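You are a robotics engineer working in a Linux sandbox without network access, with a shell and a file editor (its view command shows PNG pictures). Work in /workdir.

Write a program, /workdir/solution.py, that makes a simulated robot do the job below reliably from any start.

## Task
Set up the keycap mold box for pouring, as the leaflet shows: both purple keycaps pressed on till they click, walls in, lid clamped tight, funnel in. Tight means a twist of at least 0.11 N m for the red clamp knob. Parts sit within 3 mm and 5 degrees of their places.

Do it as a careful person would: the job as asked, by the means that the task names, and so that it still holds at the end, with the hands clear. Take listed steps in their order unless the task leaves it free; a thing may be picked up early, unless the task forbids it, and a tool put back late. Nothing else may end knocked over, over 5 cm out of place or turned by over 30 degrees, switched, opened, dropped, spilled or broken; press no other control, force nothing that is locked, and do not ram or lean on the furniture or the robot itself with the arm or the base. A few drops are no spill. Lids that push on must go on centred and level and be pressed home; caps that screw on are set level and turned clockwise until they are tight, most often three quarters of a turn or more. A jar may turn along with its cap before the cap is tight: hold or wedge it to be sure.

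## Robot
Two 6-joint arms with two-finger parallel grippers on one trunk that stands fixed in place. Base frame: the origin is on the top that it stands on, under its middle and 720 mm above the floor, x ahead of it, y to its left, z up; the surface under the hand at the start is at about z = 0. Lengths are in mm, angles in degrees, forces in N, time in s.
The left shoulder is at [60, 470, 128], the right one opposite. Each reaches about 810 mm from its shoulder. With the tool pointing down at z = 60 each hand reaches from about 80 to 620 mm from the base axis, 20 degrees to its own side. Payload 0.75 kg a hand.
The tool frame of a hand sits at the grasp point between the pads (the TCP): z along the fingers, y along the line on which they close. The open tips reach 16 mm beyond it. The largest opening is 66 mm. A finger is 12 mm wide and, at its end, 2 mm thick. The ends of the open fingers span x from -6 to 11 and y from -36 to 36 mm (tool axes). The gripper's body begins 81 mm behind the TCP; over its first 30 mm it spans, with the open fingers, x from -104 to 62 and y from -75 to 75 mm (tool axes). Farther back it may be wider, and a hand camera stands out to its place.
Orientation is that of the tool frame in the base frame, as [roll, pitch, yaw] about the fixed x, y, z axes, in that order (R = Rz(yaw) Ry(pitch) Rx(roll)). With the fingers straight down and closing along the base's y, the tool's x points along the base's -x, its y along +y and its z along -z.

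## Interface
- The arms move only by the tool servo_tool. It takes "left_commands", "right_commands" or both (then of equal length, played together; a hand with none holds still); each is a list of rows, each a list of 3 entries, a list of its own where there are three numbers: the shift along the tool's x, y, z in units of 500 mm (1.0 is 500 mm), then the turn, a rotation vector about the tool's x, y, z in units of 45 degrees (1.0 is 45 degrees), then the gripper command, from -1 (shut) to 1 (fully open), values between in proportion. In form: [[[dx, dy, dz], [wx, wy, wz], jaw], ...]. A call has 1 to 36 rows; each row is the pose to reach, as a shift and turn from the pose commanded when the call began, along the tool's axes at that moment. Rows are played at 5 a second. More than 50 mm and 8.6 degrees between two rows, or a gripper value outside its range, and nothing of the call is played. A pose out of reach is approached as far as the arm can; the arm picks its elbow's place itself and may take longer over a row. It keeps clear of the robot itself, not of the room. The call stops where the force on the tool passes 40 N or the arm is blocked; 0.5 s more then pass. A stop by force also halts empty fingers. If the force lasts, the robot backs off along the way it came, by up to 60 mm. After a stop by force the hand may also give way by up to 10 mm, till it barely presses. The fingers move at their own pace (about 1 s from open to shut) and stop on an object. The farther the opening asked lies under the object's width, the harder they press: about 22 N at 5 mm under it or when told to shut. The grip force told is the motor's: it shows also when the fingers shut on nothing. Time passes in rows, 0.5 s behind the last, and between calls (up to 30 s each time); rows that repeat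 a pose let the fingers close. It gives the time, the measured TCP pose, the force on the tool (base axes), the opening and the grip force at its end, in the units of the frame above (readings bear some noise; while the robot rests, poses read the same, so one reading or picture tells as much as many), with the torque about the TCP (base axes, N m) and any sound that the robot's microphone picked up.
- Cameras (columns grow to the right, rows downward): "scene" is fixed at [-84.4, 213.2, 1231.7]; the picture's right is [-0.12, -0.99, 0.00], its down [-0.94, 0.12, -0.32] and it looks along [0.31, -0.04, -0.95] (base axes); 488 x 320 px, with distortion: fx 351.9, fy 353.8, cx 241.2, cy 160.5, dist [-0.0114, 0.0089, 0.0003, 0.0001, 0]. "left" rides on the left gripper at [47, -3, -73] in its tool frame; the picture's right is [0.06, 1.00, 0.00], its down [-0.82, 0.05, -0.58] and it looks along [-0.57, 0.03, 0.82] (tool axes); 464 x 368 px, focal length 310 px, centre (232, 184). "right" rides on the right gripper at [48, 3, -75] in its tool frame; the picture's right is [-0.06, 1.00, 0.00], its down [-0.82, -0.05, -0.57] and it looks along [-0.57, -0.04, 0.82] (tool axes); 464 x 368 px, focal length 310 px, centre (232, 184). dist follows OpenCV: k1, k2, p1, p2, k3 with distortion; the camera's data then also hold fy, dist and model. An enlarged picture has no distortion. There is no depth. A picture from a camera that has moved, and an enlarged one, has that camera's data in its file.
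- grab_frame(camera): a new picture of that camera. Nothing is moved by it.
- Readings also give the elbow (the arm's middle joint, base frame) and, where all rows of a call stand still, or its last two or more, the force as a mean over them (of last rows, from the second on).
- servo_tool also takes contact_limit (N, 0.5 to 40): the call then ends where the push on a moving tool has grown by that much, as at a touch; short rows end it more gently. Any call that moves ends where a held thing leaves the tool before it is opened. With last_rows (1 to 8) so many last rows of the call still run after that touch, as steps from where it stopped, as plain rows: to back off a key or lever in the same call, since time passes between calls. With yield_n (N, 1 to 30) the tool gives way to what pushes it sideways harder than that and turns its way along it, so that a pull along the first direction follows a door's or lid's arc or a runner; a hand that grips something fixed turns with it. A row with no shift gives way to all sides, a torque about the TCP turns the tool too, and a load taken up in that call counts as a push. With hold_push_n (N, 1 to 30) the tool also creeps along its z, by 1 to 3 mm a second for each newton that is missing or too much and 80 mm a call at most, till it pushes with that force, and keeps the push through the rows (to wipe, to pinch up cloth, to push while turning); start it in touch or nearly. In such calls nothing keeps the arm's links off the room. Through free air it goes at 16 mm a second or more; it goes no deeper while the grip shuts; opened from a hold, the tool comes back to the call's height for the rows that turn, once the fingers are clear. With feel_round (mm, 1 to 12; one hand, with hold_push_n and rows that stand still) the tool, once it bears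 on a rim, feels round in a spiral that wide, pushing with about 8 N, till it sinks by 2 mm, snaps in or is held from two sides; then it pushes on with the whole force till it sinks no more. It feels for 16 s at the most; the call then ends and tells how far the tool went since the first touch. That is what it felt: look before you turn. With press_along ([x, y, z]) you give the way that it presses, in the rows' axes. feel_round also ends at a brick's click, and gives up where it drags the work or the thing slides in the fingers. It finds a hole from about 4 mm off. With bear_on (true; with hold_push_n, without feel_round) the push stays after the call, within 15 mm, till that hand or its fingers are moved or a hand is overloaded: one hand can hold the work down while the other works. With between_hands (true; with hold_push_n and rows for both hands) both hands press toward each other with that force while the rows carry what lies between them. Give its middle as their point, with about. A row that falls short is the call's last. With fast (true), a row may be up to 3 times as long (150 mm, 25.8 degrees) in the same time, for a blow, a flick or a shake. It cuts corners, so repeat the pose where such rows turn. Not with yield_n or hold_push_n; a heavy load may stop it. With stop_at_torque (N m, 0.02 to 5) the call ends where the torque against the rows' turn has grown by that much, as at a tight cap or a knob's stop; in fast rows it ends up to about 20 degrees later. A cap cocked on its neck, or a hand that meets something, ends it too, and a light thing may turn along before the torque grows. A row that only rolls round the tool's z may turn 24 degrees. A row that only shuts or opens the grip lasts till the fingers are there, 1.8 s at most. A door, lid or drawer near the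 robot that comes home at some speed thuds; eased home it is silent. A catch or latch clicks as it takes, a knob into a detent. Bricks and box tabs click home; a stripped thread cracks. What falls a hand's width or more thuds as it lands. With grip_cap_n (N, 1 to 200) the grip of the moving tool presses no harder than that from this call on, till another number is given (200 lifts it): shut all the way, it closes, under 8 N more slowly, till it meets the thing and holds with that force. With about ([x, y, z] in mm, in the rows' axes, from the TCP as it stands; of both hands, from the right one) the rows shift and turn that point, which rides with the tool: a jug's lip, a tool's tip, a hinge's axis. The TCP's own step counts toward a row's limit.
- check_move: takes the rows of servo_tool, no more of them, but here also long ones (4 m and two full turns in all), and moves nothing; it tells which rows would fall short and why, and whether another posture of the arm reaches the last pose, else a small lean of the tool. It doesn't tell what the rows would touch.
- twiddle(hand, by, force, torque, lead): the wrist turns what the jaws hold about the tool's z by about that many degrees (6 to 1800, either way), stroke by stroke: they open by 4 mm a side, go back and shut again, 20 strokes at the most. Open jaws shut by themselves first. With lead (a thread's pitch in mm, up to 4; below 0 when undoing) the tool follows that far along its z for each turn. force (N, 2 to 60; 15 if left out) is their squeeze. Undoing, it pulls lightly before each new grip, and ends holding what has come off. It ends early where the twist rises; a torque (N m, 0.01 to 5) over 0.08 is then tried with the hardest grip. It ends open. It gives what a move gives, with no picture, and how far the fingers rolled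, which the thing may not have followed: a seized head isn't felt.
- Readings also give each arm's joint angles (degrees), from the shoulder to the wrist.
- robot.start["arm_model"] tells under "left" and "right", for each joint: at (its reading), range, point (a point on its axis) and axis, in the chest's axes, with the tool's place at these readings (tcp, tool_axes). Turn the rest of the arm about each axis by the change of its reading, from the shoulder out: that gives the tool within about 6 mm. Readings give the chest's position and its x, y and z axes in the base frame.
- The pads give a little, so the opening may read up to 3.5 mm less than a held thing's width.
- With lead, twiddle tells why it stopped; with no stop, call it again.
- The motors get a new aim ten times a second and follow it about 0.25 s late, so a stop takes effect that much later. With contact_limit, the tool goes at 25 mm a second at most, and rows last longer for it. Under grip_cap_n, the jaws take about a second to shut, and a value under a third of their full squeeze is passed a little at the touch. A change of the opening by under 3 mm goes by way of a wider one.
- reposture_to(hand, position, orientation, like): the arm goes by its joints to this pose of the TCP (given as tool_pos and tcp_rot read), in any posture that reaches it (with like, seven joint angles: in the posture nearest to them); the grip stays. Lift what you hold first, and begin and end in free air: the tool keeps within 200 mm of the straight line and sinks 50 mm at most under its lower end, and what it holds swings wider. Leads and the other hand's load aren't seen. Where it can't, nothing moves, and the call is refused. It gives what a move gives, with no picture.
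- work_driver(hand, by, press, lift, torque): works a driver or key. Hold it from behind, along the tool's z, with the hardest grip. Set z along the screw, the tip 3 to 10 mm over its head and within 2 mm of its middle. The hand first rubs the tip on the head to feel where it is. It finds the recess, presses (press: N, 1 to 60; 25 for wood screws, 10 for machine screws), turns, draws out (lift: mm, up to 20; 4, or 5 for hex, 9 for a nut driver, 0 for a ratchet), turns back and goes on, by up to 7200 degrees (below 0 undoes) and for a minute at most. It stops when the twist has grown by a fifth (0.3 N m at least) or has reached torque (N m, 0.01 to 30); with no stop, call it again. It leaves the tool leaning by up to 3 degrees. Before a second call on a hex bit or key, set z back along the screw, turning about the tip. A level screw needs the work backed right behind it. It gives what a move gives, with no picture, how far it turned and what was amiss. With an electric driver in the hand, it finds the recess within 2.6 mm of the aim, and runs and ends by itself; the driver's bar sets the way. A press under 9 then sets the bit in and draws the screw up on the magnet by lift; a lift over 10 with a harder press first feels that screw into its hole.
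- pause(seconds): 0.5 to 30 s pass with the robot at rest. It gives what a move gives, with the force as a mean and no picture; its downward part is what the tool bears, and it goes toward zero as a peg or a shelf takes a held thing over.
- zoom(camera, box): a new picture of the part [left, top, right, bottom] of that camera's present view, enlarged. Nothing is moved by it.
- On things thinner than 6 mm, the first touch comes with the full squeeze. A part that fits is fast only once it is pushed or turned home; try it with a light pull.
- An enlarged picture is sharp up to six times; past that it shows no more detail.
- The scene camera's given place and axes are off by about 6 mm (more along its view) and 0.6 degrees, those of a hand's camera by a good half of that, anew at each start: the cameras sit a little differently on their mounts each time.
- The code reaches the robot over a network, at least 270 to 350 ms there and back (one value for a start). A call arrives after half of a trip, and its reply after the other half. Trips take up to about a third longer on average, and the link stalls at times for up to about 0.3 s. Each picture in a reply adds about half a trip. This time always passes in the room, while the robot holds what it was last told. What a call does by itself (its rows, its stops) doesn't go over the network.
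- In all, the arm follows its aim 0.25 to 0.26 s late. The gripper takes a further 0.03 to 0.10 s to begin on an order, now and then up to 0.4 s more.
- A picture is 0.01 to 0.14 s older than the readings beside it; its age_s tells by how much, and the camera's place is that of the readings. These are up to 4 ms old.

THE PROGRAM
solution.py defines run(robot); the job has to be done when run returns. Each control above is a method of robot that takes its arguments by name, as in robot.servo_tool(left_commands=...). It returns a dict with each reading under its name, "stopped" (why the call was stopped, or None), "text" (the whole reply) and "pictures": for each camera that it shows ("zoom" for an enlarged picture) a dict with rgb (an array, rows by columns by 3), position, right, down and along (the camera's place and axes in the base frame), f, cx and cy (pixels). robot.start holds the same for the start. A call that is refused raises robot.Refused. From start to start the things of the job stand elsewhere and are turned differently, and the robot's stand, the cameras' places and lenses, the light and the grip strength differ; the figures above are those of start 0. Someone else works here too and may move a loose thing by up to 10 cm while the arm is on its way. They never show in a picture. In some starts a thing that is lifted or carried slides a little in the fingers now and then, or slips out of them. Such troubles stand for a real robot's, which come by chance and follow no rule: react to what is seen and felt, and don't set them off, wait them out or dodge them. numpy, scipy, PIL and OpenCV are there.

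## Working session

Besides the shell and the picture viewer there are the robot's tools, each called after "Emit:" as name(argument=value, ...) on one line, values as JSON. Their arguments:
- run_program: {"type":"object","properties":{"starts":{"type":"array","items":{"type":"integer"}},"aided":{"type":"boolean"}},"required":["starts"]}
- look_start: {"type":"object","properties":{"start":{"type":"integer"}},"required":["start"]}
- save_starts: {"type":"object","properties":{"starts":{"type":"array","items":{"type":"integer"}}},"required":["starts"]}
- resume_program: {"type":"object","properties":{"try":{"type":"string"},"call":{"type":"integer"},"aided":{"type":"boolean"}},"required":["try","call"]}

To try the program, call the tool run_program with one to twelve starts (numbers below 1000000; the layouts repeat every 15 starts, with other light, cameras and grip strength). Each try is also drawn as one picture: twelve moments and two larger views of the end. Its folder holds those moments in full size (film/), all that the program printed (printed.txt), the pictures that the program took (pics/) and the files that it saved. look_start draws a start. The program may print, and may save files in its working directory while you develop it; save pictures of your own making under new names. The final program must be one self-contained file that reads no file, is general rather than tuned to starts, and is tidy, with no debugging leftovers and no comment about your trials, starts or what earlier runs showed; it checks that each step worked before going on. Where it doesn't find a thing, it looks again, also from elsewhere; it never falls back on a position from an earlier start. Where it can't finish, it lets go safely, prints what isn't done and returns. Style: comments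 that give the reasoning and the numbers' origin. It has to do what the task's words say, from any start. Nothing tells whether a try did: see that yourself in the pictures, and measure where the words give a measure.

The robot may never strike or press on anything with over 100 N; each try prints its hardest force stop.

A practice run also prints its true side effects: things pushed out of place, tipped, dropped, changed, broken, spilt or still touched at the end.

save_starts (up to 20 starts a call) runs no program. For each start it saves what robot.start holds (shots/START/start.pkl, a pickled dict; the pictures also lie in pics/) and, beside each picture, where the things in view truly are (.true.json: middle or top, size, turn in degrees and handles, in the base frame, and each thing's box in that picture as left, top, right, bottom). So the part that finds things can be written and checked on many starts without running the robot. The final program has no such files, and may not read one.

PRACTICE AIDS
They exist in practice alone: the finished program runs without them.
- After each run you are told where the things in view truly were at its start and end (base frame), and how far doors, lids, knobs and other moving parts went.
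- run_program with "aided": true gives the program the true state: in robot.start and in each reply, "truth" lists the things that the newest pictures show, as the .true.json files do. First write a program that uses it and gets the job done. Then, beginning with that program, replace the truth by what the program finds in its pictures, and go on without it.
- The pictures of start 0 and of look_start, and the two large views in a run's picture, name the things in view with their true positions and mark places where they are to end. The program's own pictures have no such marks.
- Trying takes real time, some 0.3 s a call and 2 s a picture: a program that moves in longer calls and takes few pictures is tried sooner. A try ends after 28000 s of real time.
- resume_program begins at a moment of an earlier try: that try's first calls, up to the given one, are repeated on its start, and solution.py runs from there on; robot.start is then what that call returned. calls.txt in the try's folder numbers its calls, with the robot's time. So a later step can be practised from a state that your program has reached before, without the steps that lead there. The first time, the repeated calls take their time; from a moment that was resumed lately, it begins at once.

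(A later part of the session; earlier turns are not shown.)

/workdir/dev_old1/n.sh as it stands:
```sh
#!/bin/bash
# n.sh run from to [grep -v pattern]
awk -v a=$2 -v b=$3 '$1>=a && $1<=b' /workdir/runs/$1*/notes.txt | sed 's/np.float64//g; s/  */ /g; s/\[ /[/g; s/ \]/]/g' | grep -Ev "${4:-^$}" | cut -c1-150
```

```bash
cd /workdir; cat dev/n.sh; for s in 101 102 103 104 105 106 107 108 109 110 111 112; do echo "== $s"; grep -E "DROPPED|pick |station|set down|TROUBLE|STOP" runs/027_start$s/notes.txt | cut -c1-110 | sed 's/score.*lean/lean/; s/height.*//' ; done
```

```text
#!/bin/bash
# n.sh run from to [grep -v pattern]
awk -v a=$2 -v b=$3 '$1>=a && $1<=b' /workdir/runs/$1/notes.txt | sed 's/np.float64//g; s/  */ /g; s/\[ /[/g; s/ \]/]/g' | grep -Ev "${4:-^$}" | cut -c1-150
== 101
56 pick long wall left 0.5 lean 0.03 tilt 0.03 
71 DROPPED at [269.96 338.7    0.  ]
91 pick long wall left 22.6 lean 36.02 tilt 90.0 
102 station [293.95  -5.69  47.5 ] 90.0 False
114   set down at 0
126 pick long wall left 4.6 lean 59.92 tilt 84.08 
184 pick short wall left 1.5 lean 0.01 tilt 0.01 
199 DROPPED at [241.65 214.33   7.  ]
224 pick short wall left 36.6 lean 0.05 tilt 90.0 
235 station [273.74   0.93   9.5 ] 90.0 False
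246   set down at 0
258 pick short wall right 18.7 lean 45.94 tilt 90.06 
269 station [288.46   9.43  41.  ] 180.0 False
280   set down at 0
296 pick short wall left 1.6 lean 0.01 tilt 0.01 
== 102
55 pick long wall left 0.4 lean 0.02 tilt 0.02 
70 DROPPED at [247.55 126.31   7.  ]
94 pick long wall left 40.9 lean 7.2 tilt 89.51 
105 station [446.03 112.76   2.5 ] 90.0 False
116   set down at 0
127 pick long wall left 22.2 lean 36.08 tilt 89.93 
138 station [449.78 -38.87  40.5 ] 90.0 False
149   set down at 0
161 pick long wall right 4.7 lean 53.93 tilt 90.07 
210 pick short wall left 1.3 lean 0.07 tilt 0.07 
225 DROPPED at [199.69 130.53   7.  ]
249 pick short wall left 18.8 lean 53.82 tilt 90.18 
260 station [217.28 133.9   41.  ] 180.0 False
271   set down at 0
282 pick short wall left 1.3 lean 0.09 tilt 0.09 
== 103
54 pick long wall left 1.1 lean 0.02 tilt 0.02 
69 DROPPED at [306.7   99.29   7.  ]
90 pick long wall right 25.2 lean 45.95 tilt 89.94 
101 station [ 448.71 -102.69   40.5 ] 90.0 False
112   set down at 0
124 pick long wall right 6.4 lean 54.14 tilt 89.86 
184 pick short wall left 1.4 lean 0.05 tilt 0.05 
199 DROPPED at [245.59 121.52   7.  ]
219 TROUBLE the short wall isn't where it was
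226 pick short wall left 1.5 lean 0.02 tilt 0.02 
== 104
56 pick long wall left 0.6 lean 0.11 tilt 0.11 
71 DROPPED at [332.42 364.7    0.  ]
93 TROUBLE no grasp takes the long wall to its place
102 TROUBLE no grasp takes the long wall to its place
111 pick long wall left 0.5 lean 0.16 tilt 0.16 
163 pick short wall left 1.4 lean 0.1 tilt 0.1 
178 DROPPED at [134.2  288.81   7.  ]
203 pick short wall left 18.7 lean 45.69 tilt 90.31 
205 TROUBLE something is in the left hand's way
209 TROUBLE the short wall isn't where it was
217 pick short wall left 19.2 lean 35.82 tilt 90.18 
219 TROUBLE something is in the left hand's way
228 pick short wall left 25.0 lean 35.81 tilt 90.19 
235 TROUBLE the fingers didn't close on the short wall as they should
245 pick short wall left 24.7 lean 45.71 tilt 90.29 
247 TROUBLE something is in the left hand's way
256 pick short wall left 31.4 lean 45.72 tilt 90.28 
258 TROUBLE something is in the left hand's way
267 pick short wall left 32.1 lean 35.8 tilt 90.2 
274 TROUBLE the fingers didn't close on the short wall as they should
284 pick short wall left 36.3 lean 0.05 tilt 90.05 
295 station [368.03  19.89   2.5 ] 90.0 False
306   set down at 0
317 pick short wall left 18.5 lean 53.88 tilt 89.88 
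328 station [156.54  36.74  41.  ] 180.0 False
339   set down at 0
350 pick short wall left 1.2 lean 0.15 tilt 0.15 
== 105
56 pick long wall left 0.5 lean 0.08 tilt 0.08 
71 DROPPED at [203.48 222.57   7.  ]
91 pick long wall left 23.3 lean 35.95 tilt 90.06 
102 station [441.85 -26.23  40.5 ] 90.0 False
113   set down at 0
125 pick long wall right 5.3 lean 54.2 tilt 89.8 
220 station [441.09 -89.22   0.  ] 0.0 False
234   set down at -6
245 pick long wall right 0.3 lean 0.13 tilt 0.13 
292 pick short wall left 1.5 lean 0.08 tilt 0.08 
307 DROPPED at [278.1  108.08   7.  ]
326 TROUBLE the short wall isn't where it was
333 pick short wall left 1.7 lean 0.14 tilt 0.14 
== 106
55 pick long wall left 0.6 lean 0.05 tilt 0.05 
70 DROPPED at [197.42 287.81   7.  ]
90 pick long wall left 23.6 lean 40.62 tilt 80.96 
101 station [450.2  -10.53  40.5 ] 90.0 False
112   set down at 0
124 pick long wall right 4.4 lean 54.51 tilt 89.57 
220 station [210.37 -54.21   7.  ] 0.0 False
232   set down at -2
244 pick long wall left 0.3 lean 0.05 tilt 0.05 
357 pick short wall left 1.3 lean 0.09 tilt 0.09 
372 DROPPED at [148.02 190.08   0.  ]
396 pick short wall left 36.3 lean 11.2 tilt 79.27 
407 station [226.74 -44.65   9.5 ] 90.0 False
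418   set down at 0
429 pick short wall left 18.5 lean 45.89 tilt 89.88 
440 station [112.69 187.14  34.  ] 180.0 False
451   set down at 0
462 pick short wall left 1.2 lean 0.11 tilt 0.11 
== 107
53 pick long wall left 0.6 lean 0.26 tilt 0.26 
68 DROPPED at [206.43 335.35   7.  ]
89 TROUBLE the long wall isn't where it was
98 pick long wall left 0.4 lean 0.01 tilt 0.01 
143 pick short wall left 1.3 lean 0.18 tilt 0.18 
158 DROPPED at [211.51 310.03   7.  ]
178 pick short wall left 20.1 lean 45.73 tilt 90.27 
181 TROUBLE something is in the left hand's way
185 TROUBLE the short wall isn't where it was
193 pick short wall left 21.2 lean 35.84 tilt 90.16 
197 TROUBLE something is in the left hand's way
206 pick short wall left 27.3 lean 35.84 tilt 90.16 
210 TROUBLE something is in the left hand's way
219 pick short wall left 26.5 lean 45.72 tilt 90.28 
222 TROUBLE something is in the left hand's way
226 TROUBLE the left arm didn't get where it was sent
227 TROUBLE the left arm didn't get where it was sent
228 TROUBLE the left arm didn't get where it was sent
== 108
52 pick long wall left 2.1 lean 12.14 tilt 0.14 
67 DROPPED at [182.66 100.71   0.  ]
84 pick long wall left 39.9 lean 0.02 tilt 90.02 
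95 station [116.63 105.52   2.5 ] 90.0 False
106   set down at 0
117 pick long wall left 22.0 lean 35.6 tilt 91.19 
128 station [475.83 -16.83  40.5 ] 90.0 False
139   set down at 0
158 pick long wall left 2.2 lean 12.0 tilt 0.0 
236 station [116.63 122.52   0.  ] 0.0 False
249   set down at -4
262 pick long wall right 1.1 lean 12.04 tilt 0.04 
320 pick short wall left 1.3 lean 0.15 tilt 0.15 
335 DROPPED at [294.45  81.09   7.  ]
353 pick short wall right 18.5 lean 45.99 tilt 90.01 
364 station [ 475.55 -134.98   34.  ] 180.0 False
375   set down at 0
391 pick short wall left 1.3 lean 0.18 tilt 0.18 
== 109
56 pick long wall left 0.6 lean 0.12 tilt 0.12 
71 DROPPED at [158.96 268.07   0.  ]
91 pick long wall left 39.8 lean 0.06 tilt 90.06 
102 station [192.29 -49.76   9.5 ] 90.0 False
113   set down at 0
126 pick long wall right 22.2 lean 45.94 tilt 89.96 
137 station [430.27  -2.84  40.5 ] 90.0 False
148   set down at 0
161 pick long wall left 1.7 lean 101.96 tilt 90.04 
161 TROUBLE the long wall doesn't lie as it seemed
171 pick long wall left 3.6 lean 110.98 tilt 93.01 
171 TROUBLE the long wall doesn't lie as it seemed
180 pick long wall left 4.2 lean 53.98 tilt 90.02 
238 TROUBLE the mold is not to be seen
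260 TROUBLE the mold is not to be seen
281 TROUBLE the mold is not to be seen
302 TROUBLE the mold is not to be seen
323 TROUBLE the mold is not to be seen
345 TROUBLE the mold is not to be seen
347 station [434.03  83.27   0.  ] 0.0 False
362   set down at -8
374 pick short wall left 1.6 lean 0.01 tilt 0.01 
389 DROPPED at [259.7  151.51   7.  ]
416 TROUBLE the short wall isn't where it was
426 TROUBLE the short wall isn't where it was
434 pick short wall left 1.6 lean 0.1 tilt 0.1 
464 TROUBLE the mold is not to be seen
485 TROUBLE the mold is not to be seen
506 TROUBLE the mold is not to be seen
527 TROUBLE the mold is not to be seen
548 TROUBLE the mold is not to be seen
553 STOP stopped in row 14 (left hand): the held thing left the tool; the commanded pose is now the measured o
553 TROUBLE the left arm was stopped on its way (stopped in row 14 (left hand): the held thing left the tool; 
== 110
55 pick long wall left 1.1 lean 0.03 tilt 0.03 
70 DROPPED at [228.2  330.67   7.  ]
90 pick long wall left 40.2 lean 0.02 tilt 89.98 
101 station [117.26 -75.54   2.5 ] 90.0 False
112   set down at 0
124 pick long wall right 22.7 lean 35.95 tilt 90.03 
135 station [457.47 -16.72  40.5 ] 90.0 False
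146   set down at 0
157 pick long wall right 4.9 lean 54.0 tilt 90.0 
218 pick short wall left 1.4 lean 0.02 tilt 0.02 
233 DROPPED at [191.02 321.18   7.  ]
253 pick short wall left 20.0 lean 35.92 tilt 89.92 
264 station [218.78   2.44   7.  ] 0.0 False
275   set down at 0
286 pick short wall left 1.7 lean 0.05 tilt 0.05 
== 111
50 pick long wall left 1.0 lean 0.14 tilt 0.14 
65 DROPPED at [235.56 197.25   7.  ]
85 TROUBLE the long wall isn't where it was
94 pick long wall left 1.0 lean 0.1 tilt 0.1 
157 pick short wall left 1.5 lean 0.02 tilt 0.02 
172 DROPPED at [207.4  233.47   7.  ]
192 pick short wall left 19.6 lean 35.93 tilt 89.93 
203 station [171.43   7.54   7.  ] 0.0 False
214   set down at 0
225 pick short wall left 1.3 lean 0.02 tilt 0.02 
== 112
55 pick long wall left 0.8 lean 0.04 tilt 0.04 
70 DROPPED at [163.57 157.62   0.  ]
94 pick long wall left 23.2 lean 45.99 tilt 89.96 
105 station [467.99  23.61  40.5 ] 90.0 False
116   set down at 0
129 pick long wall right 4.4 lean 53.9 tilt 90.1 
202 pick short wall left 1.4 lean 0.01 tilt 0.01 
217 DROPPED at [360.43 181.8    7.  ]
237 pick short wall left 36.7 lean 0.12 tilt 90.12 
248 station [105.24 176.12   2.5 ] 90.0 False
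259   set down at 0
270 pick short wall left 18.8 lean 53.35 tilt 90.65 
281 station [119.96 167.62  34.  ] 180.0 False
292   set down at 0
303 pick short wall left 1.3 lean 0.04 tilt 0.04 
```

```bash
cd /workdir; dev/n.sh 027_start107 178 232 "level|free|leaning"; echo; dev/n.sh 027_start109 180 262 "level|short |leaning"
```

```text
178 v043 close 0.90
178 pick short wall left 20.1 score 0.9 lean 45.73 tilt 90.27 height -0.52 [-0.12 0.42 0.11 0.05 0.04 0.16]
178 TRUE [197.0, 311.0, 10.0] -90.0 90 est-true [6.14 0.99 -0.92]
180 short 0.55 9.0
181 short 0.27 17.88
181 TROUBLE something is in the left hand's way
185 v044 short wall []
185 TROUBLE the short wall isn't where it was
185 tight travel -11.66
188 v045 short wall [(0.78)]
189 v046 short wall [(0.75)]
189 earlier 0.81 90.14 new 0.81 90.14
193 v047 close 0.81
193 pick short wall left 21.2 score 0.81 lean 35.84 tilt 90.16 height -0.97 [0.02 0.14 0.05 0. 0.01 0.03]
193 TRUE [197.0, 311.0, 10.0] -90.0 90 est-true [4.85 0.3 -1.42]
195 short 0.55 1.56
196 short 0.27 6.3
197 short 0.1 10.44
197 TROUBLE something is in the left hand's way
201 v048 short wall [(0.78)]
202 v049 short wall [(0.69)]
202 earlier 0.78 90.15 new 0.77 90.15
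206 v050 close 0.80
206 pick short wall left 27.3 score 0.8 lean 35.84 tilt 90.16 height -0.98 [-0.16 0.28 -0.04 0.01 0.01 0.1]
206 TRUE [197.0, 311.0, 10.0] -90.0 90 est-true [5.08 0.25 -1.44]
208 short 0.55 3.16
209 short 0.27 6.17
210 short 0.1 11.45
210 TROUBLE something is in the left hand's way
212 tight travel -17.53
214 v051 short wall [(0.56), (0.53), (0.67)]
215 v052 short wall [(0.81)]
215 earlier 0.87 90.23 new 0.87 90.23
219 v053 close 0.91
219 pick short wall left 26.5 score 0.91 lean 45.72 tilt 90.28 height -0.47 [-0.09 0.42 0.26 0.07 0.05 0.17]
219 TRUE [197.0, 311.0, 10.0] -90.0 90 est-true [6.25 0.96 -0.85]
221 short 0.55 7.78
222 short 0.27 16.43
222 TROUBLE something is in the left hand's way
224 tight travel -28.66
226 TROUBLE the left arm didn't get where it was sent
226 tight travel -8.46
227 TROUBLE the left arm didn't get where it was sent
227 tight travel -8.49
228 TROUBLE the left arm didn't get where it was sent

180 free 0.81 254 [0.97 0. -0.58 -0.13 -0.89 1.94] tilt 89.13 z 39.69
180 v046 close 0.80
180 pick long wall left 4.2 score 0.8 lean 53.98 tilt 90.02 height -0.56 [1.23 0.18 -0.31 -0.03 0. 1.95]
180 TRUE [452.0, -3.0, 41.0] -91.0 90 est-true [-0.55 0.9 -1.05]
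186 at [-0.48 -0.33 -3.04 0.13 0.18 -0.57]
187 grip 4.0 33.0 [-0.77 -0.52 -3.33 -0.21 0.24 -0.55]
190 in hand 0.82 254 [0.11 0.1 0.16 0.16 0. 0.33] opening 4.0
190 slid? 0.83 254 [0.1 0.09 0.22 0.16 0.13 0.33]
190 v047 held 0.82
190 TRUE rel [131.45 -136.49 98.] yaw -138.0 tilt 90 base [307.0, 119.0, 40.0] 6.0 0 est rel [132.69 -137.01 98.15]
192 in hand 0.51 254 [-0.03 -0.01 0.02 -0.01 0.01 -0.] opening 4.0
192 slid? 0.77 254 [4.71 -0.04 -1.37 -0.02 6.89 -0.18]
192 v048 held 0.77
192 TRUE rel [-4.66 22.61 101.] yaw 0.0 tilt 2 base [307.0, 119.0, 40.0] 6.0 0 est rel [-4.09 23.02 102.09]
192 located 0.86 679 [-0.56 0.45 0.09 0.22 -0.04 -0.11] free 0.87 
192 v049 located 0.86
198 in hand 0.79 254 [0.19 -0.01 0.14 -0. -0.05 -0.07] opening 4.0
198 slid? 0.85 254 [1.32 0.01 0.92 0.01 2.52 -0.15]
198 v050 held 0.85
198 TRUE rel [-0.47 24.18 68.] yaw 0.0 tilt 5 base [307.0, 119.0, 40.0] 6.0 0 est rel [-0.14 24.13 67.33]
198 located 0.79 675 [0.13 0.08 0.17 -0.11 -0.01 0.06] free 0.78 
198 v051 located 0.79
198 lined up [0.98 36.22]
204 in hand 0.84 254 [-0.01 0.01 -0.14 0. -0. -0.02] opening 4.0
204 slid? 0.84 254 [0.03 0. -0.31 0. 0.01 -0.03]
204 v052 held 0.84
204 TRUE rel [0.42 23.08 69.] yaw 0.0 tilt 7 base [307.0, 119.0, 40.0] 6.0 0 est rel [0.39 23.24 68.65]
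204 located 0.85 570 [-0.44 -0.3 -0.18 0.1 0.02 -0.09] free 0.85 
204 v053 located 0.85
204 lined up [1.06 37.79]
210 in hand 0.86 254 [-0. -0. 0. -0. -0.01 0.01] opening 4.0
210 slid? 0.87 254 [0.02 -0.01 -0.14 -0.01 0.01 0.01]
210 v054 held 0.86
210 TRUE rel [-1.57 23.29 69.] yaw 0.0 tilt 7 base [307.0, 119.0, 40.0] 6.0 0 est rel [-0.6 23.1 68.67]
210 located 0.86 587 [0.4 0.14 -0.13 0.06 -0.02 -0.] free 0.86 
210 v055 located 0.86
210 lined up [1.42 37.78]
211 down 31.0 0.0 False [0.46 31.28] [0.7, -1.6, 3.6]
212 down 29.0 0.0 False [0.45 29.18] [1.1, -0.5, 3.9]
213 down 27.0 0.0 False [0.54 27.68] [1.1, -1.5, 3.9]
214 down 25.0 0.0 False [0.6 26.49] [-0.7, -1.2, 5.5]
215 down 23.0 0.0 False [0.92 23.7] [-1.4, 1.6, 5.0]
216 down 21.0 0.0 False [0.79 22.9] [-0.2, 0.3, 6.0]
217 down 16.0 0.0 True [0.76 20.71] [-1.2, 2.1, 10.8]
217 TRUE rel [-0.58 23.19 52.] yaw 0.0 tilt 7 base [307.0, 119.0, 40.0] 6.0 0 est rel [-0.53 23.87 51.71]
219 in hand 0.84 254 [-0.03 -0.08 0.16 -0.06 -0.17 0.1] opening 4.0
219 turned? 0.87 253 [-2.04 -0.11 -0.1 -0.03 -8.34 0.47]
219 v056 held 0.87
219 TRUE rel [-0.17 23.19 55.] yaw -1.0 tilt 7 base [309.0, 121.0, 60.0] 7.0 6 est rel [1.25 24.7 75.26]
221 in hand 0.85 253 [0.11 -0.01 0.06 -0.01 -0.03 0.04] opening 4.0
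221 slid? 0.88 253 [1.26 -0.01 0.3 -0.01 4.13 -0.09]
221 v057 held 0.85
221 TRUE rel [1.81 22.95 55.] yaw -1.0 tilt 1 base [308.0, 122.0, 89.0] 7.0 9 est rel [3.25 26.33 104.26]
221 located 0.25 731 [-1.9 -1.78 -1.8 -0.28 -0.15 -0.21] free 0.3 [-9.41 -13.97 -2.82 -1.4 6.48 3.26]
221 v058 located 0.25
232 mold sought 0.38 [72.47 74.07 -0.2 -1.52 3.61 7.85]
234 located 0.24 1014 [29.57 38.69 -0.76 -1.34 -4.13 -78.65] free 0.25 
234 v059 located 0.24
236 located 0.14 1592 [42.37 30.76 -1.38 2.17 -3.36 7.58] free 0.17 
236 v060 located 0.14
238 located 0.22 1336 [-71.87 76.25 0.07 3.57 -1.89 69.69] free 0.27 [0.96 8.02 -3.67 -4.04 -3.56 -0.9]
238 v061 located 0.22
238 TROUBLE the mold is not to be seen
242 in hand 0.34 253 [-0. 0.07 0.64 0.04 0. -0.01] opening 4.0
242 slid? 0.6 235 [3.95 0.34 11.62 0.17 11.06 -0.32]
242 v062 held 0.60
242 TRUE rel [56.51 49.26 97.] yaw -171.0 tilt 5 base [331.0, 164.0, 42.0] 5.0 111 est rel [0.27 22.74 91.6]
242 located 0.21 742 [20.17 16.73 0.03 0.72 -3.79 -11.99] free 0.22 
242 v063 located 0.21
254 mold sought 0.37 [0.77 1.28 -1.01 0.11 0.2 -0.02]
256 located 0.22 1149 [-26.25 13.35 0.55 0.88 -3.76 -9.08] free 0.26 
256 v064 located 0.22
258 located 0.11 1330 [1.32 -3.09 -0.12 1.56 -3.68 1.92] free 0.15 
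258 v065 located 0.11
260 located 0.22 1160 [-69.66 31.67 -0.04 3.47 -1.95 76.63] free 0.27 
260 v066 located 0.22
260 TROUBLE the mold is not to be seen
```

View /workdir/runs/027_start107/film.png

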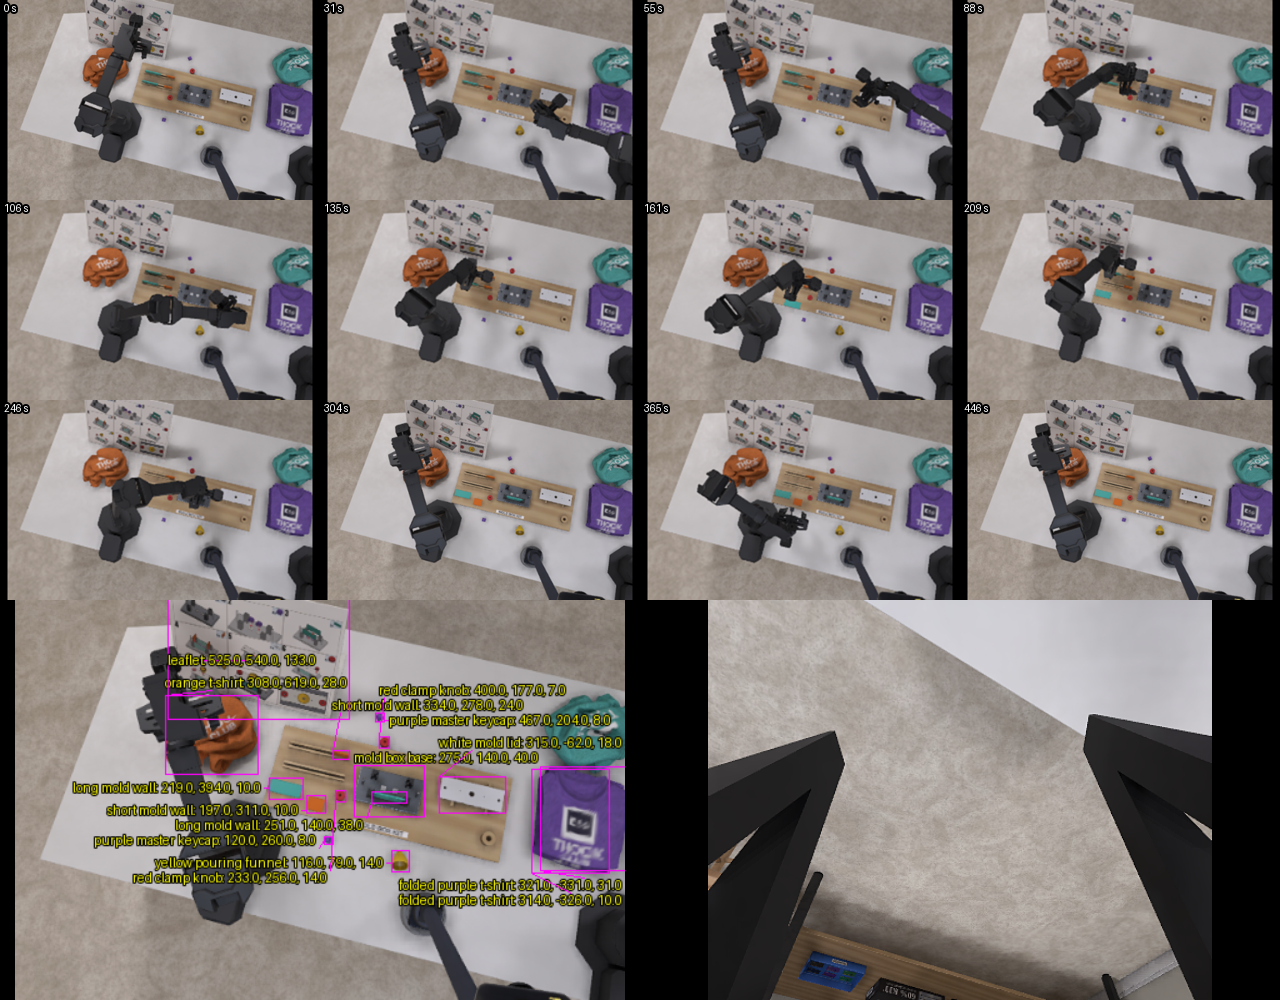

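```bash
cd /workdir; cat dev/p5_chain.py; grep -n "def trunk_shape" -A14 dev/p3_models.py; grep -n "BODY_POINTS" -B22 -A4 dev/p3_models.py | head -70; python3 - <<'E'
import pickle,re
for run,ns in (('027_start107',(179,180,181,182,195,196,197,224,225,226,227)),('027_start104',(204,205,218,219))):
    L=pickle.load(open(f'runs/{run}/log.pkl','rb'))
    for e in L:
        if e['n'] in ns:
            r=e['r']; print(e['n'],r['text'].split('\n')[0][:230],r.get('left_tool_pos'),r.get('left_joint angles'))
E
```

```text
# ======================================================================================
# The arms
# ======================================================================================

# Waist, shoulder, elbow, forearm roll, wrist bend and wrist roll; the third reading is no joint.
JOINTS = [0, 1, 3, 4, 5, 6]
# Planned poses keep about 10 degrees from the joints' stops, and away from a straight elbow or
# wrist, where a small move of the tool needs a large one of the joints.
LOWEST = np.array([-160, -90, 36, -95, 20, -163])
HIGHEST = np.array([160, 64, 168, 95, 116, 163])


class Chain:
    """The geometry of one arm. With all joints at zero it points up, the elbow kinked forward."""

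    def __init__(self, model, chest):
        _, self.shoulder, elbow, _, wrist, _ = np.array(model["point"])[JOINTS] + chest
        self.upper, self.fore = norm(elbow - self.shoulder), norm(wrist - elbow)
        self.hand = norm(np.array(model["tcp"]) + chest - wrist)
        self.kink = model["at"][3] - angle(elbow - self.shoulder, wrist - elbow)

    def forward(self, q):
        return (shift(*self.shoulder) @ turn(EZ, -q[0]) @ turn(EY, q[1] + self.kink) @ shift(z=self.upper)
                @ turn(EY, q[2] - self.kink) @ shift(z=self.fore)
                @ turn(EZ, -q[3]) @ turn(EY, q[4]) @ turn(EZ, -q[5]) @ shift(z=self.hand))

    def bulk(self, q):
        """A rough shape round the upper arm, the forearm and the hand."""
        T, s = self.forward(q), Shape()
        elbow = self.shoulder + apply(turn(EZ, -q[0]) @ turn(EY, q[1] + self.kink), self.upper * EZ)
        points = [self.shoulder, elbow, T[:3, 3] - self.hand * T[:3, 2], T[:3, 3]]
        ball = unit([way for way in itertools.product((-1, 0, 1), repeat=3) if any(way)])
        for a, b, radius in zip(points, points[1:], (55, 65, 90)):
            s.solid(np.vstack([a + radius * ball, b + radius * ball]))
        return s

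    def inverse(self, T):
        """The joint angles for a tool pose, elbow up. Out of reach, the arm is stretched toward it."""
        wrist = T[:3, 3] - self.hand * T[:3, 2] - self.shoulder
        cosine = (wrist @ wrist - self.upper ** 2 - self.fore ** 2) / (2 * self.upper * self.fore)
        bend = np.arccos(np.clip(cosine, -1, 1))
        slope = (np.arctan2(norm(wrist[:2]), wrist[2])
                 - np.arctan2(self.fore * np.sin(bend), self.upper + self.fore * np.cos(bend)))
        M = (turn(EY, -np.degrees(slope + bend)) @ turn(EZ, -heading(wrist)) @ T)[:3, :3]
        return np.array([-heading(wrist), np.degrees(slope) - self.kink, np.degrees(bend) + self.kink,
                         -heading(M[:2, 2]), angle(M[:, 2], EZ), -heading((-M[2, 0], M[2, 1]))])
123:def trunk_shape():
124-    """The robot's mast, which leans back, and the feet of its arms, in the base frame."""
125-    s = Shape()
126-    s.lathe([(55, 0), (55, 60)])
127-    s.lathe([(38, 60), (38, 110)])
128-    s.solid(np.array([apply(turn(EZ, a), (26, 0, 0)) + end
129-                      for a in range(0, 360, 45) for end in ((0, 0, 90), (-170, 0, 560))]))
130-    for y in (470, -470):
131-        s.lathe([(104, 0), (104, 19)], at=(60, y))
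132-        s.lathe([(76, 19), (76, 190)], at=(60, y))
133-    return s
134-
135-
136-OPEN = 66.0
137-# A finger from its tip back: z, least and most x, and its inner and outer face beyond the jaws' gap.
148-            return x, side * (opening / 2 + beyond), z
149-        s.edge(at(7.93, -0.03, 16), at(-1.72, -0.06, 16), EZ, -side * EY, tone=-1)
150-        s.edge(at(-1.72, -0.06, 16), at(-18.67, 4.68, -30), (-1, 0, 0.3), -side * EY, tone=-1)
151-        s.edge(at(8.1, 1.76, 16), at(14.29, 15.41, -15), (1, 0, 0.2), (-0.2, side, 0.4), tone=-1)
152-        for pair in zip(FINGER, FINGER[1:]):
153-            s.solid(np.array([at(x, beyond, row[0]) for row in pair for x in row[1:3] for beyond in row[3:]]))
154-    return s
155-
156-
157-@functools.lru_cache(maxsize=None)
158-def finger_points(opening):
159-    """Points along the fingers' edges, closest together at the tips."""
160-    z, *bounds = np.array(FINGER, float)[::-1].T
161-    points = []
162-    for level in [*range(16, -24, -2), *range(-24, -81, -4)]:
163-        x0, x1, inner, outer = (np.interp(level, z, bound) for bound in bounds)
164-        points += itertools.product(np.linspace(x0, x1, 5 if level == TIP_Z else 2),
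165-                                    [side * (opening / 2 + beyond) for side in (1, -1) for beyond in (inner, outer)], [level])
166-    return np.array(points, float)
167-
168-
169-# The gripper's body as the task gives it, continued up to the wrist, and room for the camera.
170:BODY_POINTS = np.array([*itertools.product(np.linspace(-104, 62, 12), np.linspace(-75, 75, 11), [-81]),
171-                        *itertools.product(np.linspace(-104, 62, 6), np.linspace(-75, 75, 6), [-111]),
172-                        *itertools.product(np.linspace(-60, 60, 4), np.linspace(-60, 60, 4), [-160, -220]),
173-                        *itertools.product([35, 60], [-15, 15], [-68])], float)
179 time: 334.4 [172.1, 312.5, 49.1] [102.1, -12.2, 0.0, 158.1, -54.1, 61.6, 138.2]
180 time: 335.4 [175.7, 310.2, 46.1] [100.8, -11.3, 0.0, 158.3, -55.8, 60.2, 139.2]
181 time: 336.5 [175.7, 310.3, 46.0] [100.7, -11.3, 0.0, 158.3, -55.9, 60.2, 139.2]
182 time: 338.1 [148.0, 309.2, 74.1] [110.2, -16.4, 0.0, 154.6, -47.1, 70.6, 136.1]
195 time: 375.1 [181.6, 312.0, 38.9] [90.0, -16.4, 0.0, 158.0, -50.9, 51.6, -55.9]
196 time: 376.1 [183.9, 310.9, 35.7] [89.1, -15.4, 0.0, 158.2, -52.0, 50.5, -55.1]
197 time: 377.1 [184.3, 312.1, 34.5] [88.9, -15.0, 0.0, 158.2, -52.1, 50.4, -54.8]
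224 time: 431.0 [110.9, 305.0, 114.0] [119.7, -21.5, 0.0, 147.6, -39.5, 82.8, 132.7]
225 time: 436.4 [129.3, 439.4, 138.7] [65.3, -49.1, 0.0, 147.6, -14.6, 96.9, 46.5]
226 time: 438.2 [141.0, 459.8, 158.9] [77.1, -52.6, 0.0, 147.8, -23.4, 105.3, 43.3]
227 time: 439.8 [140.9, 459.9, 159.1] [77.2, -52.6, 0.0, 147.8, -23.4, 105.4, 43.4]
204 time: 425.4 [97.3, 285.1, 47.3] [118.7, -6.4, 0.0, 149.5, -41.5, 66.6, 145.2]
205 time: 426.5 [97.4, 285.2, 47.2] [118.7, -6.4, 0.0, 149.5, -41.5, 66.5, 145.2]
218 time: 475.5 [108.1, 284.4, 43.2] [109.2, -12.8, 0.0, 151.3, -38.6, 58.8, -45.6]
219 time: 476.5 [109.5, 285.1, 39.4] [109.0, -11.8, 0.0, 151.6, -39.2, 58.1, -44.8]
```

```bash
cd /workdir; dev/n.sh 027_start103 200 220 "short 0"; dev/n.sh 027_start105 308 327 "short 0"; dev/n.sh 027_start107 69 90 "short 0";  dev/n.sh 027_start111 66 86 "short 0"; cat dev/tools.py | head -60; cat dev/sheet.py
```

```text
201 located 0.89 1441 [-0.96 0.21 -1.89 -0.25 0.36 0.12] free 0.89 
201 v044 located 0.89
201 in place 0.17 176 [-0.01 0.04 3.42 -0.03 -0.01 -0.05]
201 v045 after
203 located 0.72 1549 [0.24 -1.42 1.14 0.37 -0.75 0.1] free 0.73 
203 v046 located 0.72
203 in place 0.14 102 [0.01 0.01 0.12 0.01 -0. 0.04]
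203 v047 after
216 v048 where lost
218 v049 short wall [(0.26)]
219 v050 short wall []
219 TROUBLE the short wall isn't where it was
309 located 0.89 1370 [-0.7 -0.35 -0.8 -0.45 0. -0.12] free 0.91 
309 v076 located 0.89
309 in place 0.0 176 [0. -0.02 2.88 0.03 0.01 -0.05]
309 v077 after
311 located 0.74 1664 [0.03 -0.24 -0.06 0.28 -0.57 0.08] free 0.74 
311 v078 located 0.74
311 in place 0.24 113 [0.14 0.08 -0.19 -0.22 -0.11 -0.13]
311 v079 after
324 v080 where lost
326 v081 short wall []
326 TROUBLE the short wall isn't where it was
81 v020 where lost
83 v021 long wall [(0.66)]
84 v022 long wall [(0.82)]
84 free 0.95 186 [-0. -0.01 0.06 0.09 0.05 0.] tilt 89.45 z 7.41
84 level 7.0 0.96 [-0.04 1.1 1.8 -0.75 0.64 -0.05] z 9.14
84 leaning 0.96 [-0. 0.83 2.49 -0.01 3. 0.05] tilt 92.4
84 free 0.95 186 [0.1 -1.29 0.96 -0.42 -1.12 -0.07] tilt 89.46 z 7.41
84 level 7.0 0.96 [0.06 -0.2 2.69 -1.22 -0.54 -0.11] z 9.14
84 leaning 0.96 [0.1 -0.49 3.36 -0.47 1.79 -0.02] tilt 92.37
84 earlier 0.96 90.03 new 0.96 90.03
88 free 0.0 198 [-0.11 0.66 2.05 0.92 -2.53 -1.26] tilt 87.52 z 11.19
88 level 7.0 0.0 [0.12 0.93 0.37 -0.01 -0.03 -1.93] z 9.51
88 leaning 0.0 [-0.11 0.77 1. 1.11 -3.17 -1.45] tilt 86.88
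88 v023 close 0.00
88 v024 long wall [(0.65)]
89 v025 long wall []
89 TROUBLE the long wall isn't where it was
67 located 0.92 1188 [0.49 0.93 0.04 0.3 0.18 -0.19] free 0.92 
67 v021 located 0.92
67 in place 0.13 293 [-0. -0.07 2.28 -0.11 -0.01 0.09]
67 v022 after
69 located 0.76 1462 [0.33 -1.26 0.18 -0.7 -0.39 0.19] free 0.76 
69 v023 located 0.76
69 in place 0.13 201 [0.01 0.03 -0.09 -0.04 -0.3 0.02]
69 v024 after
78 v025 where lost
80 v026 long wall [(0.62)]
81 v027 long wall [(0.72)]
81 free 0.95 332 [0. 0.04 0.03 0.01 0.01 -0.] tilt 89.51 z 10.46
81 level 7.0 0.95 [0. -0.25 -0.12 0.1 0.37 0.02] z 10.31
81 leaning 0.96 [-0.01 -0.34 -0.27 -0.08 -0.12 -0.] tilt 89.38
81 free 0.72 332 [1.08 -0.64 2.26 -2.01 -0.33 0.02] tilt 89.67 z 10.39
81 level 7.0 0.95 [1.01 -2.09 2.18 -0.99 -0.17 0.06] z 10.31
81 leaning 0.95 [1.01 -1.83 2.31 -1.09 -0.54 0.04] tilt 89.51
81 earlier 0.95 89.88 new 0.95 89.88
85 free 0.0 332 [-0.79 -0.08 -0.08 -0.14 0.21 1.92] tilt 90.08 z 10.23
85 level 7.0 0.0 [-0.81 -1.14 -0.81 0.27 0.12 2.38] z 9.5
85 leaning 0.0 [-0.99 -0.95 -0.47 -0.14 0.22 2.11] tilt 90.1
85 v028 close 0.00
85 v029 long wall []
85 TROUBLE the long wall isn't where it was
import pickle, json, glob, os, sys
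def draw(pic, items, scale=1, others=()):
    im=cv2.resize(pic.rgb,None,fx=scale,fy=scale,interpolation=cv2.INTER_CUBIC).copy()
    for k,(shape,T) in enumerate(items):
        pl,px,ac,to,rim,_=visible_edges(shape,T,pic,others)
        for p,r in zip(px,rim):
            cv2.circle(im,tuple(np.round(((p+0.5)*scale-0.5)*16).astype(int)),14,[(0,255,0),(255,255,0),(255,0,255),(0,255,255)][k%4] if r else (0,160,255),-1,cv2.LINE_AA,4)
    return im
def save(name,im): cv2.imwrite(name,im[:,:,::-1])
def loadpic(path):
    d=json.load(open(path+'.json')); d['rgb']=cv2.imread(path+'.png')[:,:,::-1].copy(); return d
def shape_fit(make, g, free, obs, paint=None, rounds=3, verbose=True, reach=1.0):
    """obs: list of [picture, T, others]; fits shape parameters and poses together"""
    g=dict(g)
    for it in range(rounds):
        sh=make(**g); rows=[]; rhs=[]; n=len(obs); scores=[]
        for k,o in enumerate(obs):
            pic=o[0]; others=o[2]; spread=o[4]
            f=fit(sh,o[1],pic,reach,np.minimum(spread,[3,3,.3,1,1,3]) if spread[2]<1 else spread,paint=paint,others=others); o[1]=T=f.pose; scores.append(round(f.score,2))
            E=visible_edges(sh,T,pic,others,paint is not None); pl,px,ac,to,rim,_=E
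            pr=max(3,0.6*reach*pic.scale(T[:3,3]))
            off,me=edge_candidates(pic,E,pr,paint)
            b=me*np.exp(-.5*(off/(0.5*pr))**2); j=b.argmax(1); w=b[np.arange(len(j)),j]*np.where(rim,1,.3); d=off[np.arange(len(j)),j]; d[w<1e-3]=0
            J=np.zeros((len(pl),6*n+len(free)))
            for a in range(6):
                s=np.zeros(6); s[a]=1e-3 if a<3 else 1e-5
                J[:,6*k+a]=np.sum((pic.project(apply(nudge(T,s),pl))-px)*ac,1)/s[a]
            from scipy.spatial import cKDTree
            eye=apply(inv(T),pic.eye)
            for a,name in enumerate(free):
                g2=dict(g); g2[name]+=0.01
                p2,t2=make(**g2).outline(eye)[:2]; dist,idx=cKDTree(p2).query(pl)
                J[:,6*n+a]=np.where(dist<0.05,np.sum((pic.project(apply(T,p2[idx]))-px)*ac,1)/0.01,0)
            rows.append(J*np.sqrt(w)[:,None]); rhs.append(d*np.sqrt(w))
        J=np.vstack(rows); r=np.concatenate(rhs); W=np.concatenate([4/np.r_[o[4][:3],np.radians(o[4][3:])]**2 for o in obs]+[[1.0]*len(free)]); H=J.T@J+np.diag(W); x=np.linalg.solve(H,J.T@r+W*np.concatenate([difference(o[3],o[1]) for o in obs]+[[0]*len(free)]))
        for k,o in enumerate(obs): o[1]=nudge(o[1],x[6*k:6*k+6])
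        for a,name in enumerate(free): g[name]+=x[6*n+a]
        if verbose: print(scores,'rms',round(float(np.std(r-J@x)),2),{k:round(float(g[k]),2) for k in free})
    sd=np.sqrt(np.diag(np.linalg.inv(H)))[6*n:]
    if verbose: print('sd',dict(zip(free,sd.round(2).tolist())))
    return g
def vload(run,k):
    d=pickle.load(open(glob.glob(f'/workdir/runs/{run}/v{k:03d}.pkl')[0],'rb')); p=Picture(d['pic'])
    if d['tool'] is not None: p.blockers=[(hand_shape(round(min(d['opening'],66))),d['tool'])]
    return p,d
def hsv(c):
    r,g,b=np.moveaxis(np.asarray(c,np.float32),-1,0); hi=np.maximum(np.maximum(r,g),b); lo=np.minimum(np.minimum(r,g),b)
    return np.degrees(np.arctan2(3**.5*(g-b),2*r-g-b))%360,(hi-lo)/(hi+10),hi
def note(*a): pass
def show(*a): pass
def truth_job(k):
    """a Job for layout k with the true poses"""
    S=pickle.load(open(f'/workdir/shots/{k}/start.pkl','rb'))
    class R: start=S
    J=Job(R); tr={}
    for f in glob.glob(f'/workdir/shots/{k}/**/*.true.json',recursive=True):
        d=json.load(open(f)); d=d if isinstance(d,list) else [v for v in d.values() if isinstance(v,list)][0]
        for a in d: tr[(a['name'],tuple(a['centre']))]=a
    for a in tr.values():
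        n=a['name']; c=a['centre']; 
import sys,cv2,glob,numpy as np
run=glob.glob('/workdir/runs/'+sys.argv[1])[0]; cols=3; ims=[]
for a in sys.argv[2:]:
    if a.startswith('c'): cols=int(a[1:]); continue
    lo,hi=(a.split('-')+[a])[:2]
    for k in range(int(lo),int(hi)+1):
        im=cv2.imread(f'{run}/v{k:03d}.jpg')
        if im is not None: ims.append(im)
w=min(696,1500//cols); h=w*368//464; ims=[cv2.resize(i,(w,h),interpolation=cv2.INTER_AREA) for i in ims]
while len(ims)%cols: ims.append(ims[0]*0)
cv2.imwrite('/workdir/pics/sheet.png',np.vstack([np.hstack(ims[i:i+cols]) for i in range(0,len(ims),cols)]))
```

```bash
cd /workdir; python3 - <<'E'
import cv2,numpy as np
L=[('103',48),('103',49),('105',80),('105',81),('107',22),('107',23),('107',25),('111',27),('111',28)]
ims=[cv2.resize(cv2.imread(f'runs/027_start{s}/v{k:03d}.jpg'),(400,317),interpolation=cv2.INTER_AREA) for s,k in L]
cv2.imwrite('pics/sheet.png',np.vstack([np.hstack(ims[i:i+3]) for i in (0,3,6)]))
E
cat dev/p4_fit.py
```

```text
# ======================================================================================
# Pictures, and fitting a shape's edges to them
# ======================================================================================


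class Picture:
    """A picture with its camera's pose (x right, y down, z along the view) and lens."""

    def __init__(self, data, camera=None):
        self.rgb = np.ascontiguousarray(data["rgb"][:, :, :3])
        self.f = float(data["f"])
        # The given centre counts from the picture's corner, array indices from a pixel's middle.
        self.centre = np.array([data["cx"], data["cy"]], float) - 0.5
        self.size = np.array(self.rgb.shape[1::-1])
        self.camera = given_camera(data) if camera is None else camera
        self.arm = None                     # the arm whose camera took it
        self.blockers = []                  # (shape, pose) of the robot's parts that may stand in front
        self.smooth = cv2.GaussianBlur(self.rgb.astype(np.float32), (0, 0), 0.8)

    @property
    def eye(self):
        return self.camera[:3, 3]

    def seen_from(self, frame):
        """The same picture, with its camera and blockers given in another frame."""
        other = copy.copy(self)
        other.camera = inv(frame) @ self.camera
        other.blockers = [(shape, inv(frame) @ T) for shape, T in self.blockers]
        return other

    def project(self, points):
        c = apply(inv(self.camera), points)
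        return c[..., :2] / np.maximum(c[..., 2:], 1.0) * self.f + self.centre

    def ray(self, pixel):
        pixel = np.asarray(pixel, float)
        flat = (pixel - self.centre) / self.f
        return unit(np.concatenate([flat, np.ones_like(flat[..., :1])], -1)) @ self.camera[:3, :3].T

    def on_level(self, pixel, z):
        """Where the ray through a pixel meets the height z."""
        ray = self.ray(pixel)
        return self.eye + ray * (z - self.eye[2]) / np.minimum(ray[..., 2:], -1e-3)

    def slide(self, T, z):
        """A pose shifted along the line of sight, which the picture hardly tells, to the height z."""
        return pose(T[:3, :3], self.on_level(self.project(T[:3, 3]), z))

    def scale(self, point):
        """Pixels per mm at a point."""
        return self.f / max((np.asarray(point) - self.eye) @ self.camera[:3, 2], 1.0)

    def shows(self, points, border=2, others=()):
        """Which points are inside the frame and not behind the fingers or the other things."""
        points = np.atleast_2d(points)
        pixels = self.project(points)
        seen = np.all((pixels > border) & (pixels < self.size - 1 - border), axis=1)
        for shape, T, margin in [(s, T, 0.7) for s, T in self.blockers] + [(s, T, 0.3) for s, T in others]:
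            back = inv(T)
            seen[seen] = ~shape.hides(apply(back, points[seen]), apply(back, self.eye), margin)
        return seen

    def silhouette(self, things, window=None):
        """Which pixels the solids of these (shape, pose) cover, in a window (left, top, right, bottom)."""
        left, top, right, bottom = (0, 0, *self.size) if window is None else window
        mask = np.zeros((bottom - top, right - left), np.uint8)
        for shape, T in things:
            for hull in shape.hulls:
                pixels = np.clip(self.project(apply(T, hull)) - (left, top), -3e4, 3e4)
                cv2.fillConvexPoly(mask, cv2.convexHull(np.round(8 * pixels).astype(np.int32)), 1, shift=3)
        return mask > 0

    def colours(self, pixels):
        xy = np.asarray(pixels, np.float32)
        flat = xy.reshape(len(xy), -1, 2)
        found = cv2.remap(self.smooth, flat, None, cv2.INTER_LINEAR, borderMode=cv2.BORDER_REPLICATE)
        return found.reshape(xy.shape[:-1] + (3,))


def given_camera(data):
    axes = np.c_[data["right"], data["down"], data["along"]]
    return pose(Rotation.from_matrix(axes).as_matrix(), data["position"])


Paint = collections.namedtuple("Paint", "hue span saturation")


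def paint_score(colours, paint):
    """From 0 to 1, how well colours match a paint. Brightness is left out, as the light differs."""
    red, green, blue = np.moveaxis(np.asarray(colours, np.float32), -1, 0)
    high, low = np.maximum(np.maximum(red, green), blue), np.minimum(np.minimum(red, green), blue)
    hue = np.degrees(np.arctan2(3 ** 0.5 * (green - blue), 2 * red - green - blue))
    return (np.clip(2 - np.abs(wrap(hue - paint.hue)) / paint.span, 0, 1)
            * np.clip(((high - low) / (high + 10) - paint.saturation) / 0.15 + 0.5, 0, 1))


Edges = collections.namedtuple("Edges", "places pixels across tones rim grazed")


def visible_edges(shape, T, picture, others=(), plain=False):
    """The shape's edge points that the picture shows, with their pixels and the outward way across them.

    On a thing of one plain colour, an edge with more of the thing behind it counts as an inner one.
    """
    eye = apply(inv(T), picture.eye)
    places, tangents, outs, tones, rim, grazed = shape.outline(eye)
    keep = picture.shows(apply(T, places), others=others)
    keep[keep] = ~shape.hides(places[keep] + 0.05 * outs[keep], eye)
    places, tangents, outs, tones, rim, grazed = (column[keep] for column in (places, tangents, outs, tones, rim, grazed))
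    if plain:
        rim = rim & ~shape.hides(2 * (places + 0.6 * outs) - eye, eye)
    pixels = picture.project(apply(T, places))
    along = unit(picture.project(apply(T, places + 0.1 * tangents)) - pixels)
    across = np.c_[-along[:, 1], along[:, 0]]
    outward = picture.project(apply(T, places + 0.1 * outs)) - pixels
    across *= np.where(np.sum(across * outward, 1) < 0, -1, 1)[:, None]
    return Edges(places, pixels, across, tones, rim, grazed)


def edge_candidates(picture, edges, reach, paint, count=4):
    """The clearest steps of colour on a line across each edge point: offsets (px) and merits."""
    _, pixels, across, tones, rim, grazed = edges
    reach = int(np.ceil(reach)) + 1
    offsets = np.arange(-reach - 1, reach + 2)
    along = np.c_[-across[:, 1], across[:, 0]]
    line = pixels[:, None] + offsets[None, :, None] * across[:, None]
    colours = sum(picture.colours(line + k * along[:, None]) for k in (-1.2, 0, 1.2)) / 3
    change = (colours[:, 2:] - colours[:, :-2]) / 2
    strength = np.linalg.norm(change, axis=2)
    # Steps are judged against the local brightness, so that black on dark grey counts too.
    contrast = strength / (25 + colours[:, 1:-1].mean(2))
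    merit = np.clip((contrast - 0.012) / 0.08, 0, 1) ** 0.7
    merit *= np.where(change.sum(2) * tones[:, None] > 0, 0.15, 1.0)
    if paint is not None:
        # On the outline of a coloured part its colour has to end; a shadow's edge is no good. But
        # the parts are glossy: at a grazing angle a face mirrors the bench and loses its colour.
        own = np.pad(paint_score(colours, paint), ((0, 0), (2, 2)), "edge")
        inside, outside = own[:, :-6], own[:, 6:]
        ends = np.maximum(2 * (inside - outside), 0.5 * grazed[:, None] * (1 - outside))
        merit *= np.clip(np.where(rim[:, None], ends, 0.6 * np.maximum(inside, outside)), 0.05, 1)
    left, middle, right = strength[:, :-2], strength[:, 1:-1], strength[:, 2:]
    merit = np.where((middle > left) & (middle >= right), merit[:, 1:-1], 0)
    exact = offsets[2:-2] + 0.5 * (left - right) / np.minimum(left - 2 * middle + right, -1e-6)
    best = np.argsort(-merit, axis=1)[:, :count]
    merit = np.take_along_axis(merit, best, 1)
    return np.where(merit > 0, np.take_along_axis(exact, best, 1), 1e3), merit


Fit = collections.namedtuple("Fit", "pose score count weight")


def best_of(fits):
    """The best fit. Of two that score alike, the one that explains more edges is the likelier."""
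    return max(fits, key=lambda found: found.score * found.count ** 0.25)


def fit(shape, start, picture, reach, spread=(30, 30, 30, 20, 20, 20), paint=None, others=()):
    """Move a shape from `start` till its edges lie on those of the picture.

    reach is how far off (mm) the edges may be at first. `spread` (mm and degrees, outer axes)
    tells how far the pose may be from `start`. The score is the share of edge points that found
    their edge, and `weight` is the inverse covariance of the pose.
    """
    T = start.copy()
    stiffness = np.diag(1 / np.r_[spread[:3], np.radians(spread[3:])] ** 2)
    scale = picture.scale(T[:3, 3])
    # An edge is found to about a pixel, but in an enlarged picture the shape's own errors show.
    tolerance = np.clip(shape.rough * scale, 1.3, 12 * shape.rough)
    last = max(2.5, tolerance)
    stages = [reach * scale * 0.55 ** k for k in range(12) if reach * scale * 0.55 ** k > last]
    for pixel_reach in np.minimum(stages + [last, last], 80):
        edges = visible_edges(shape, T, picture, others, paint is not None)
        places, pixels, across = edges[:3]
        if len(places) < 12:
            return Fit(T, 0.0, len(places), stiffness)
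        offsets, merit = edge_candidates(picture, edges, pixel_reach, paint)
        # Neighbouring points err alike, so eight count as one. Inner edges are rounded and
        # shaded, so they count less than the outline.
        trust = np.where(edges.rim, 1.0, 0.4) / 8
        for sigma in np.array([0.6, 0.5, 0.4, 0.3]) * pixel_reach:
            points = apply(T, places)
            now = picture.project(points)
            miss = offsets - np.sum((now - pixels) * across, 1)[:, None]
            belief = merit * np.exp(-0.5 * (miss / sigma) ** 2)
            belief /= belief.sum(1, keepdims=True) + 0.15
            depth = (points - picture.eye) @ picture.camera[:3, 2]
            flat = np.sum((now - picture.centre) * across, 1)
            slope = np.c_[picture.f * across, -flat] / depth[:, None] @ picture.camera[:3, :3].T
            J = np.c_[slope, np.cross(points - T[:3, 3], slope)]
            weight = stiffness + J.T @ (J * (trust * belief.sum(1))[:, None]) / sigma ** 2
            pull = stiffness @ difference(start, T) + J.T @ (trust * np.sum(belief * miss, 1)) / sigma ** 2
            T = nudge(T, np.linalg.solve(weight, pull))
    hits = np.any((np.abs(miss) < tolerance) & (merit > 0.15), axis=1)
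    return Fit(T, float(trust @ hits / trust.sum()), len(places), weight)
```

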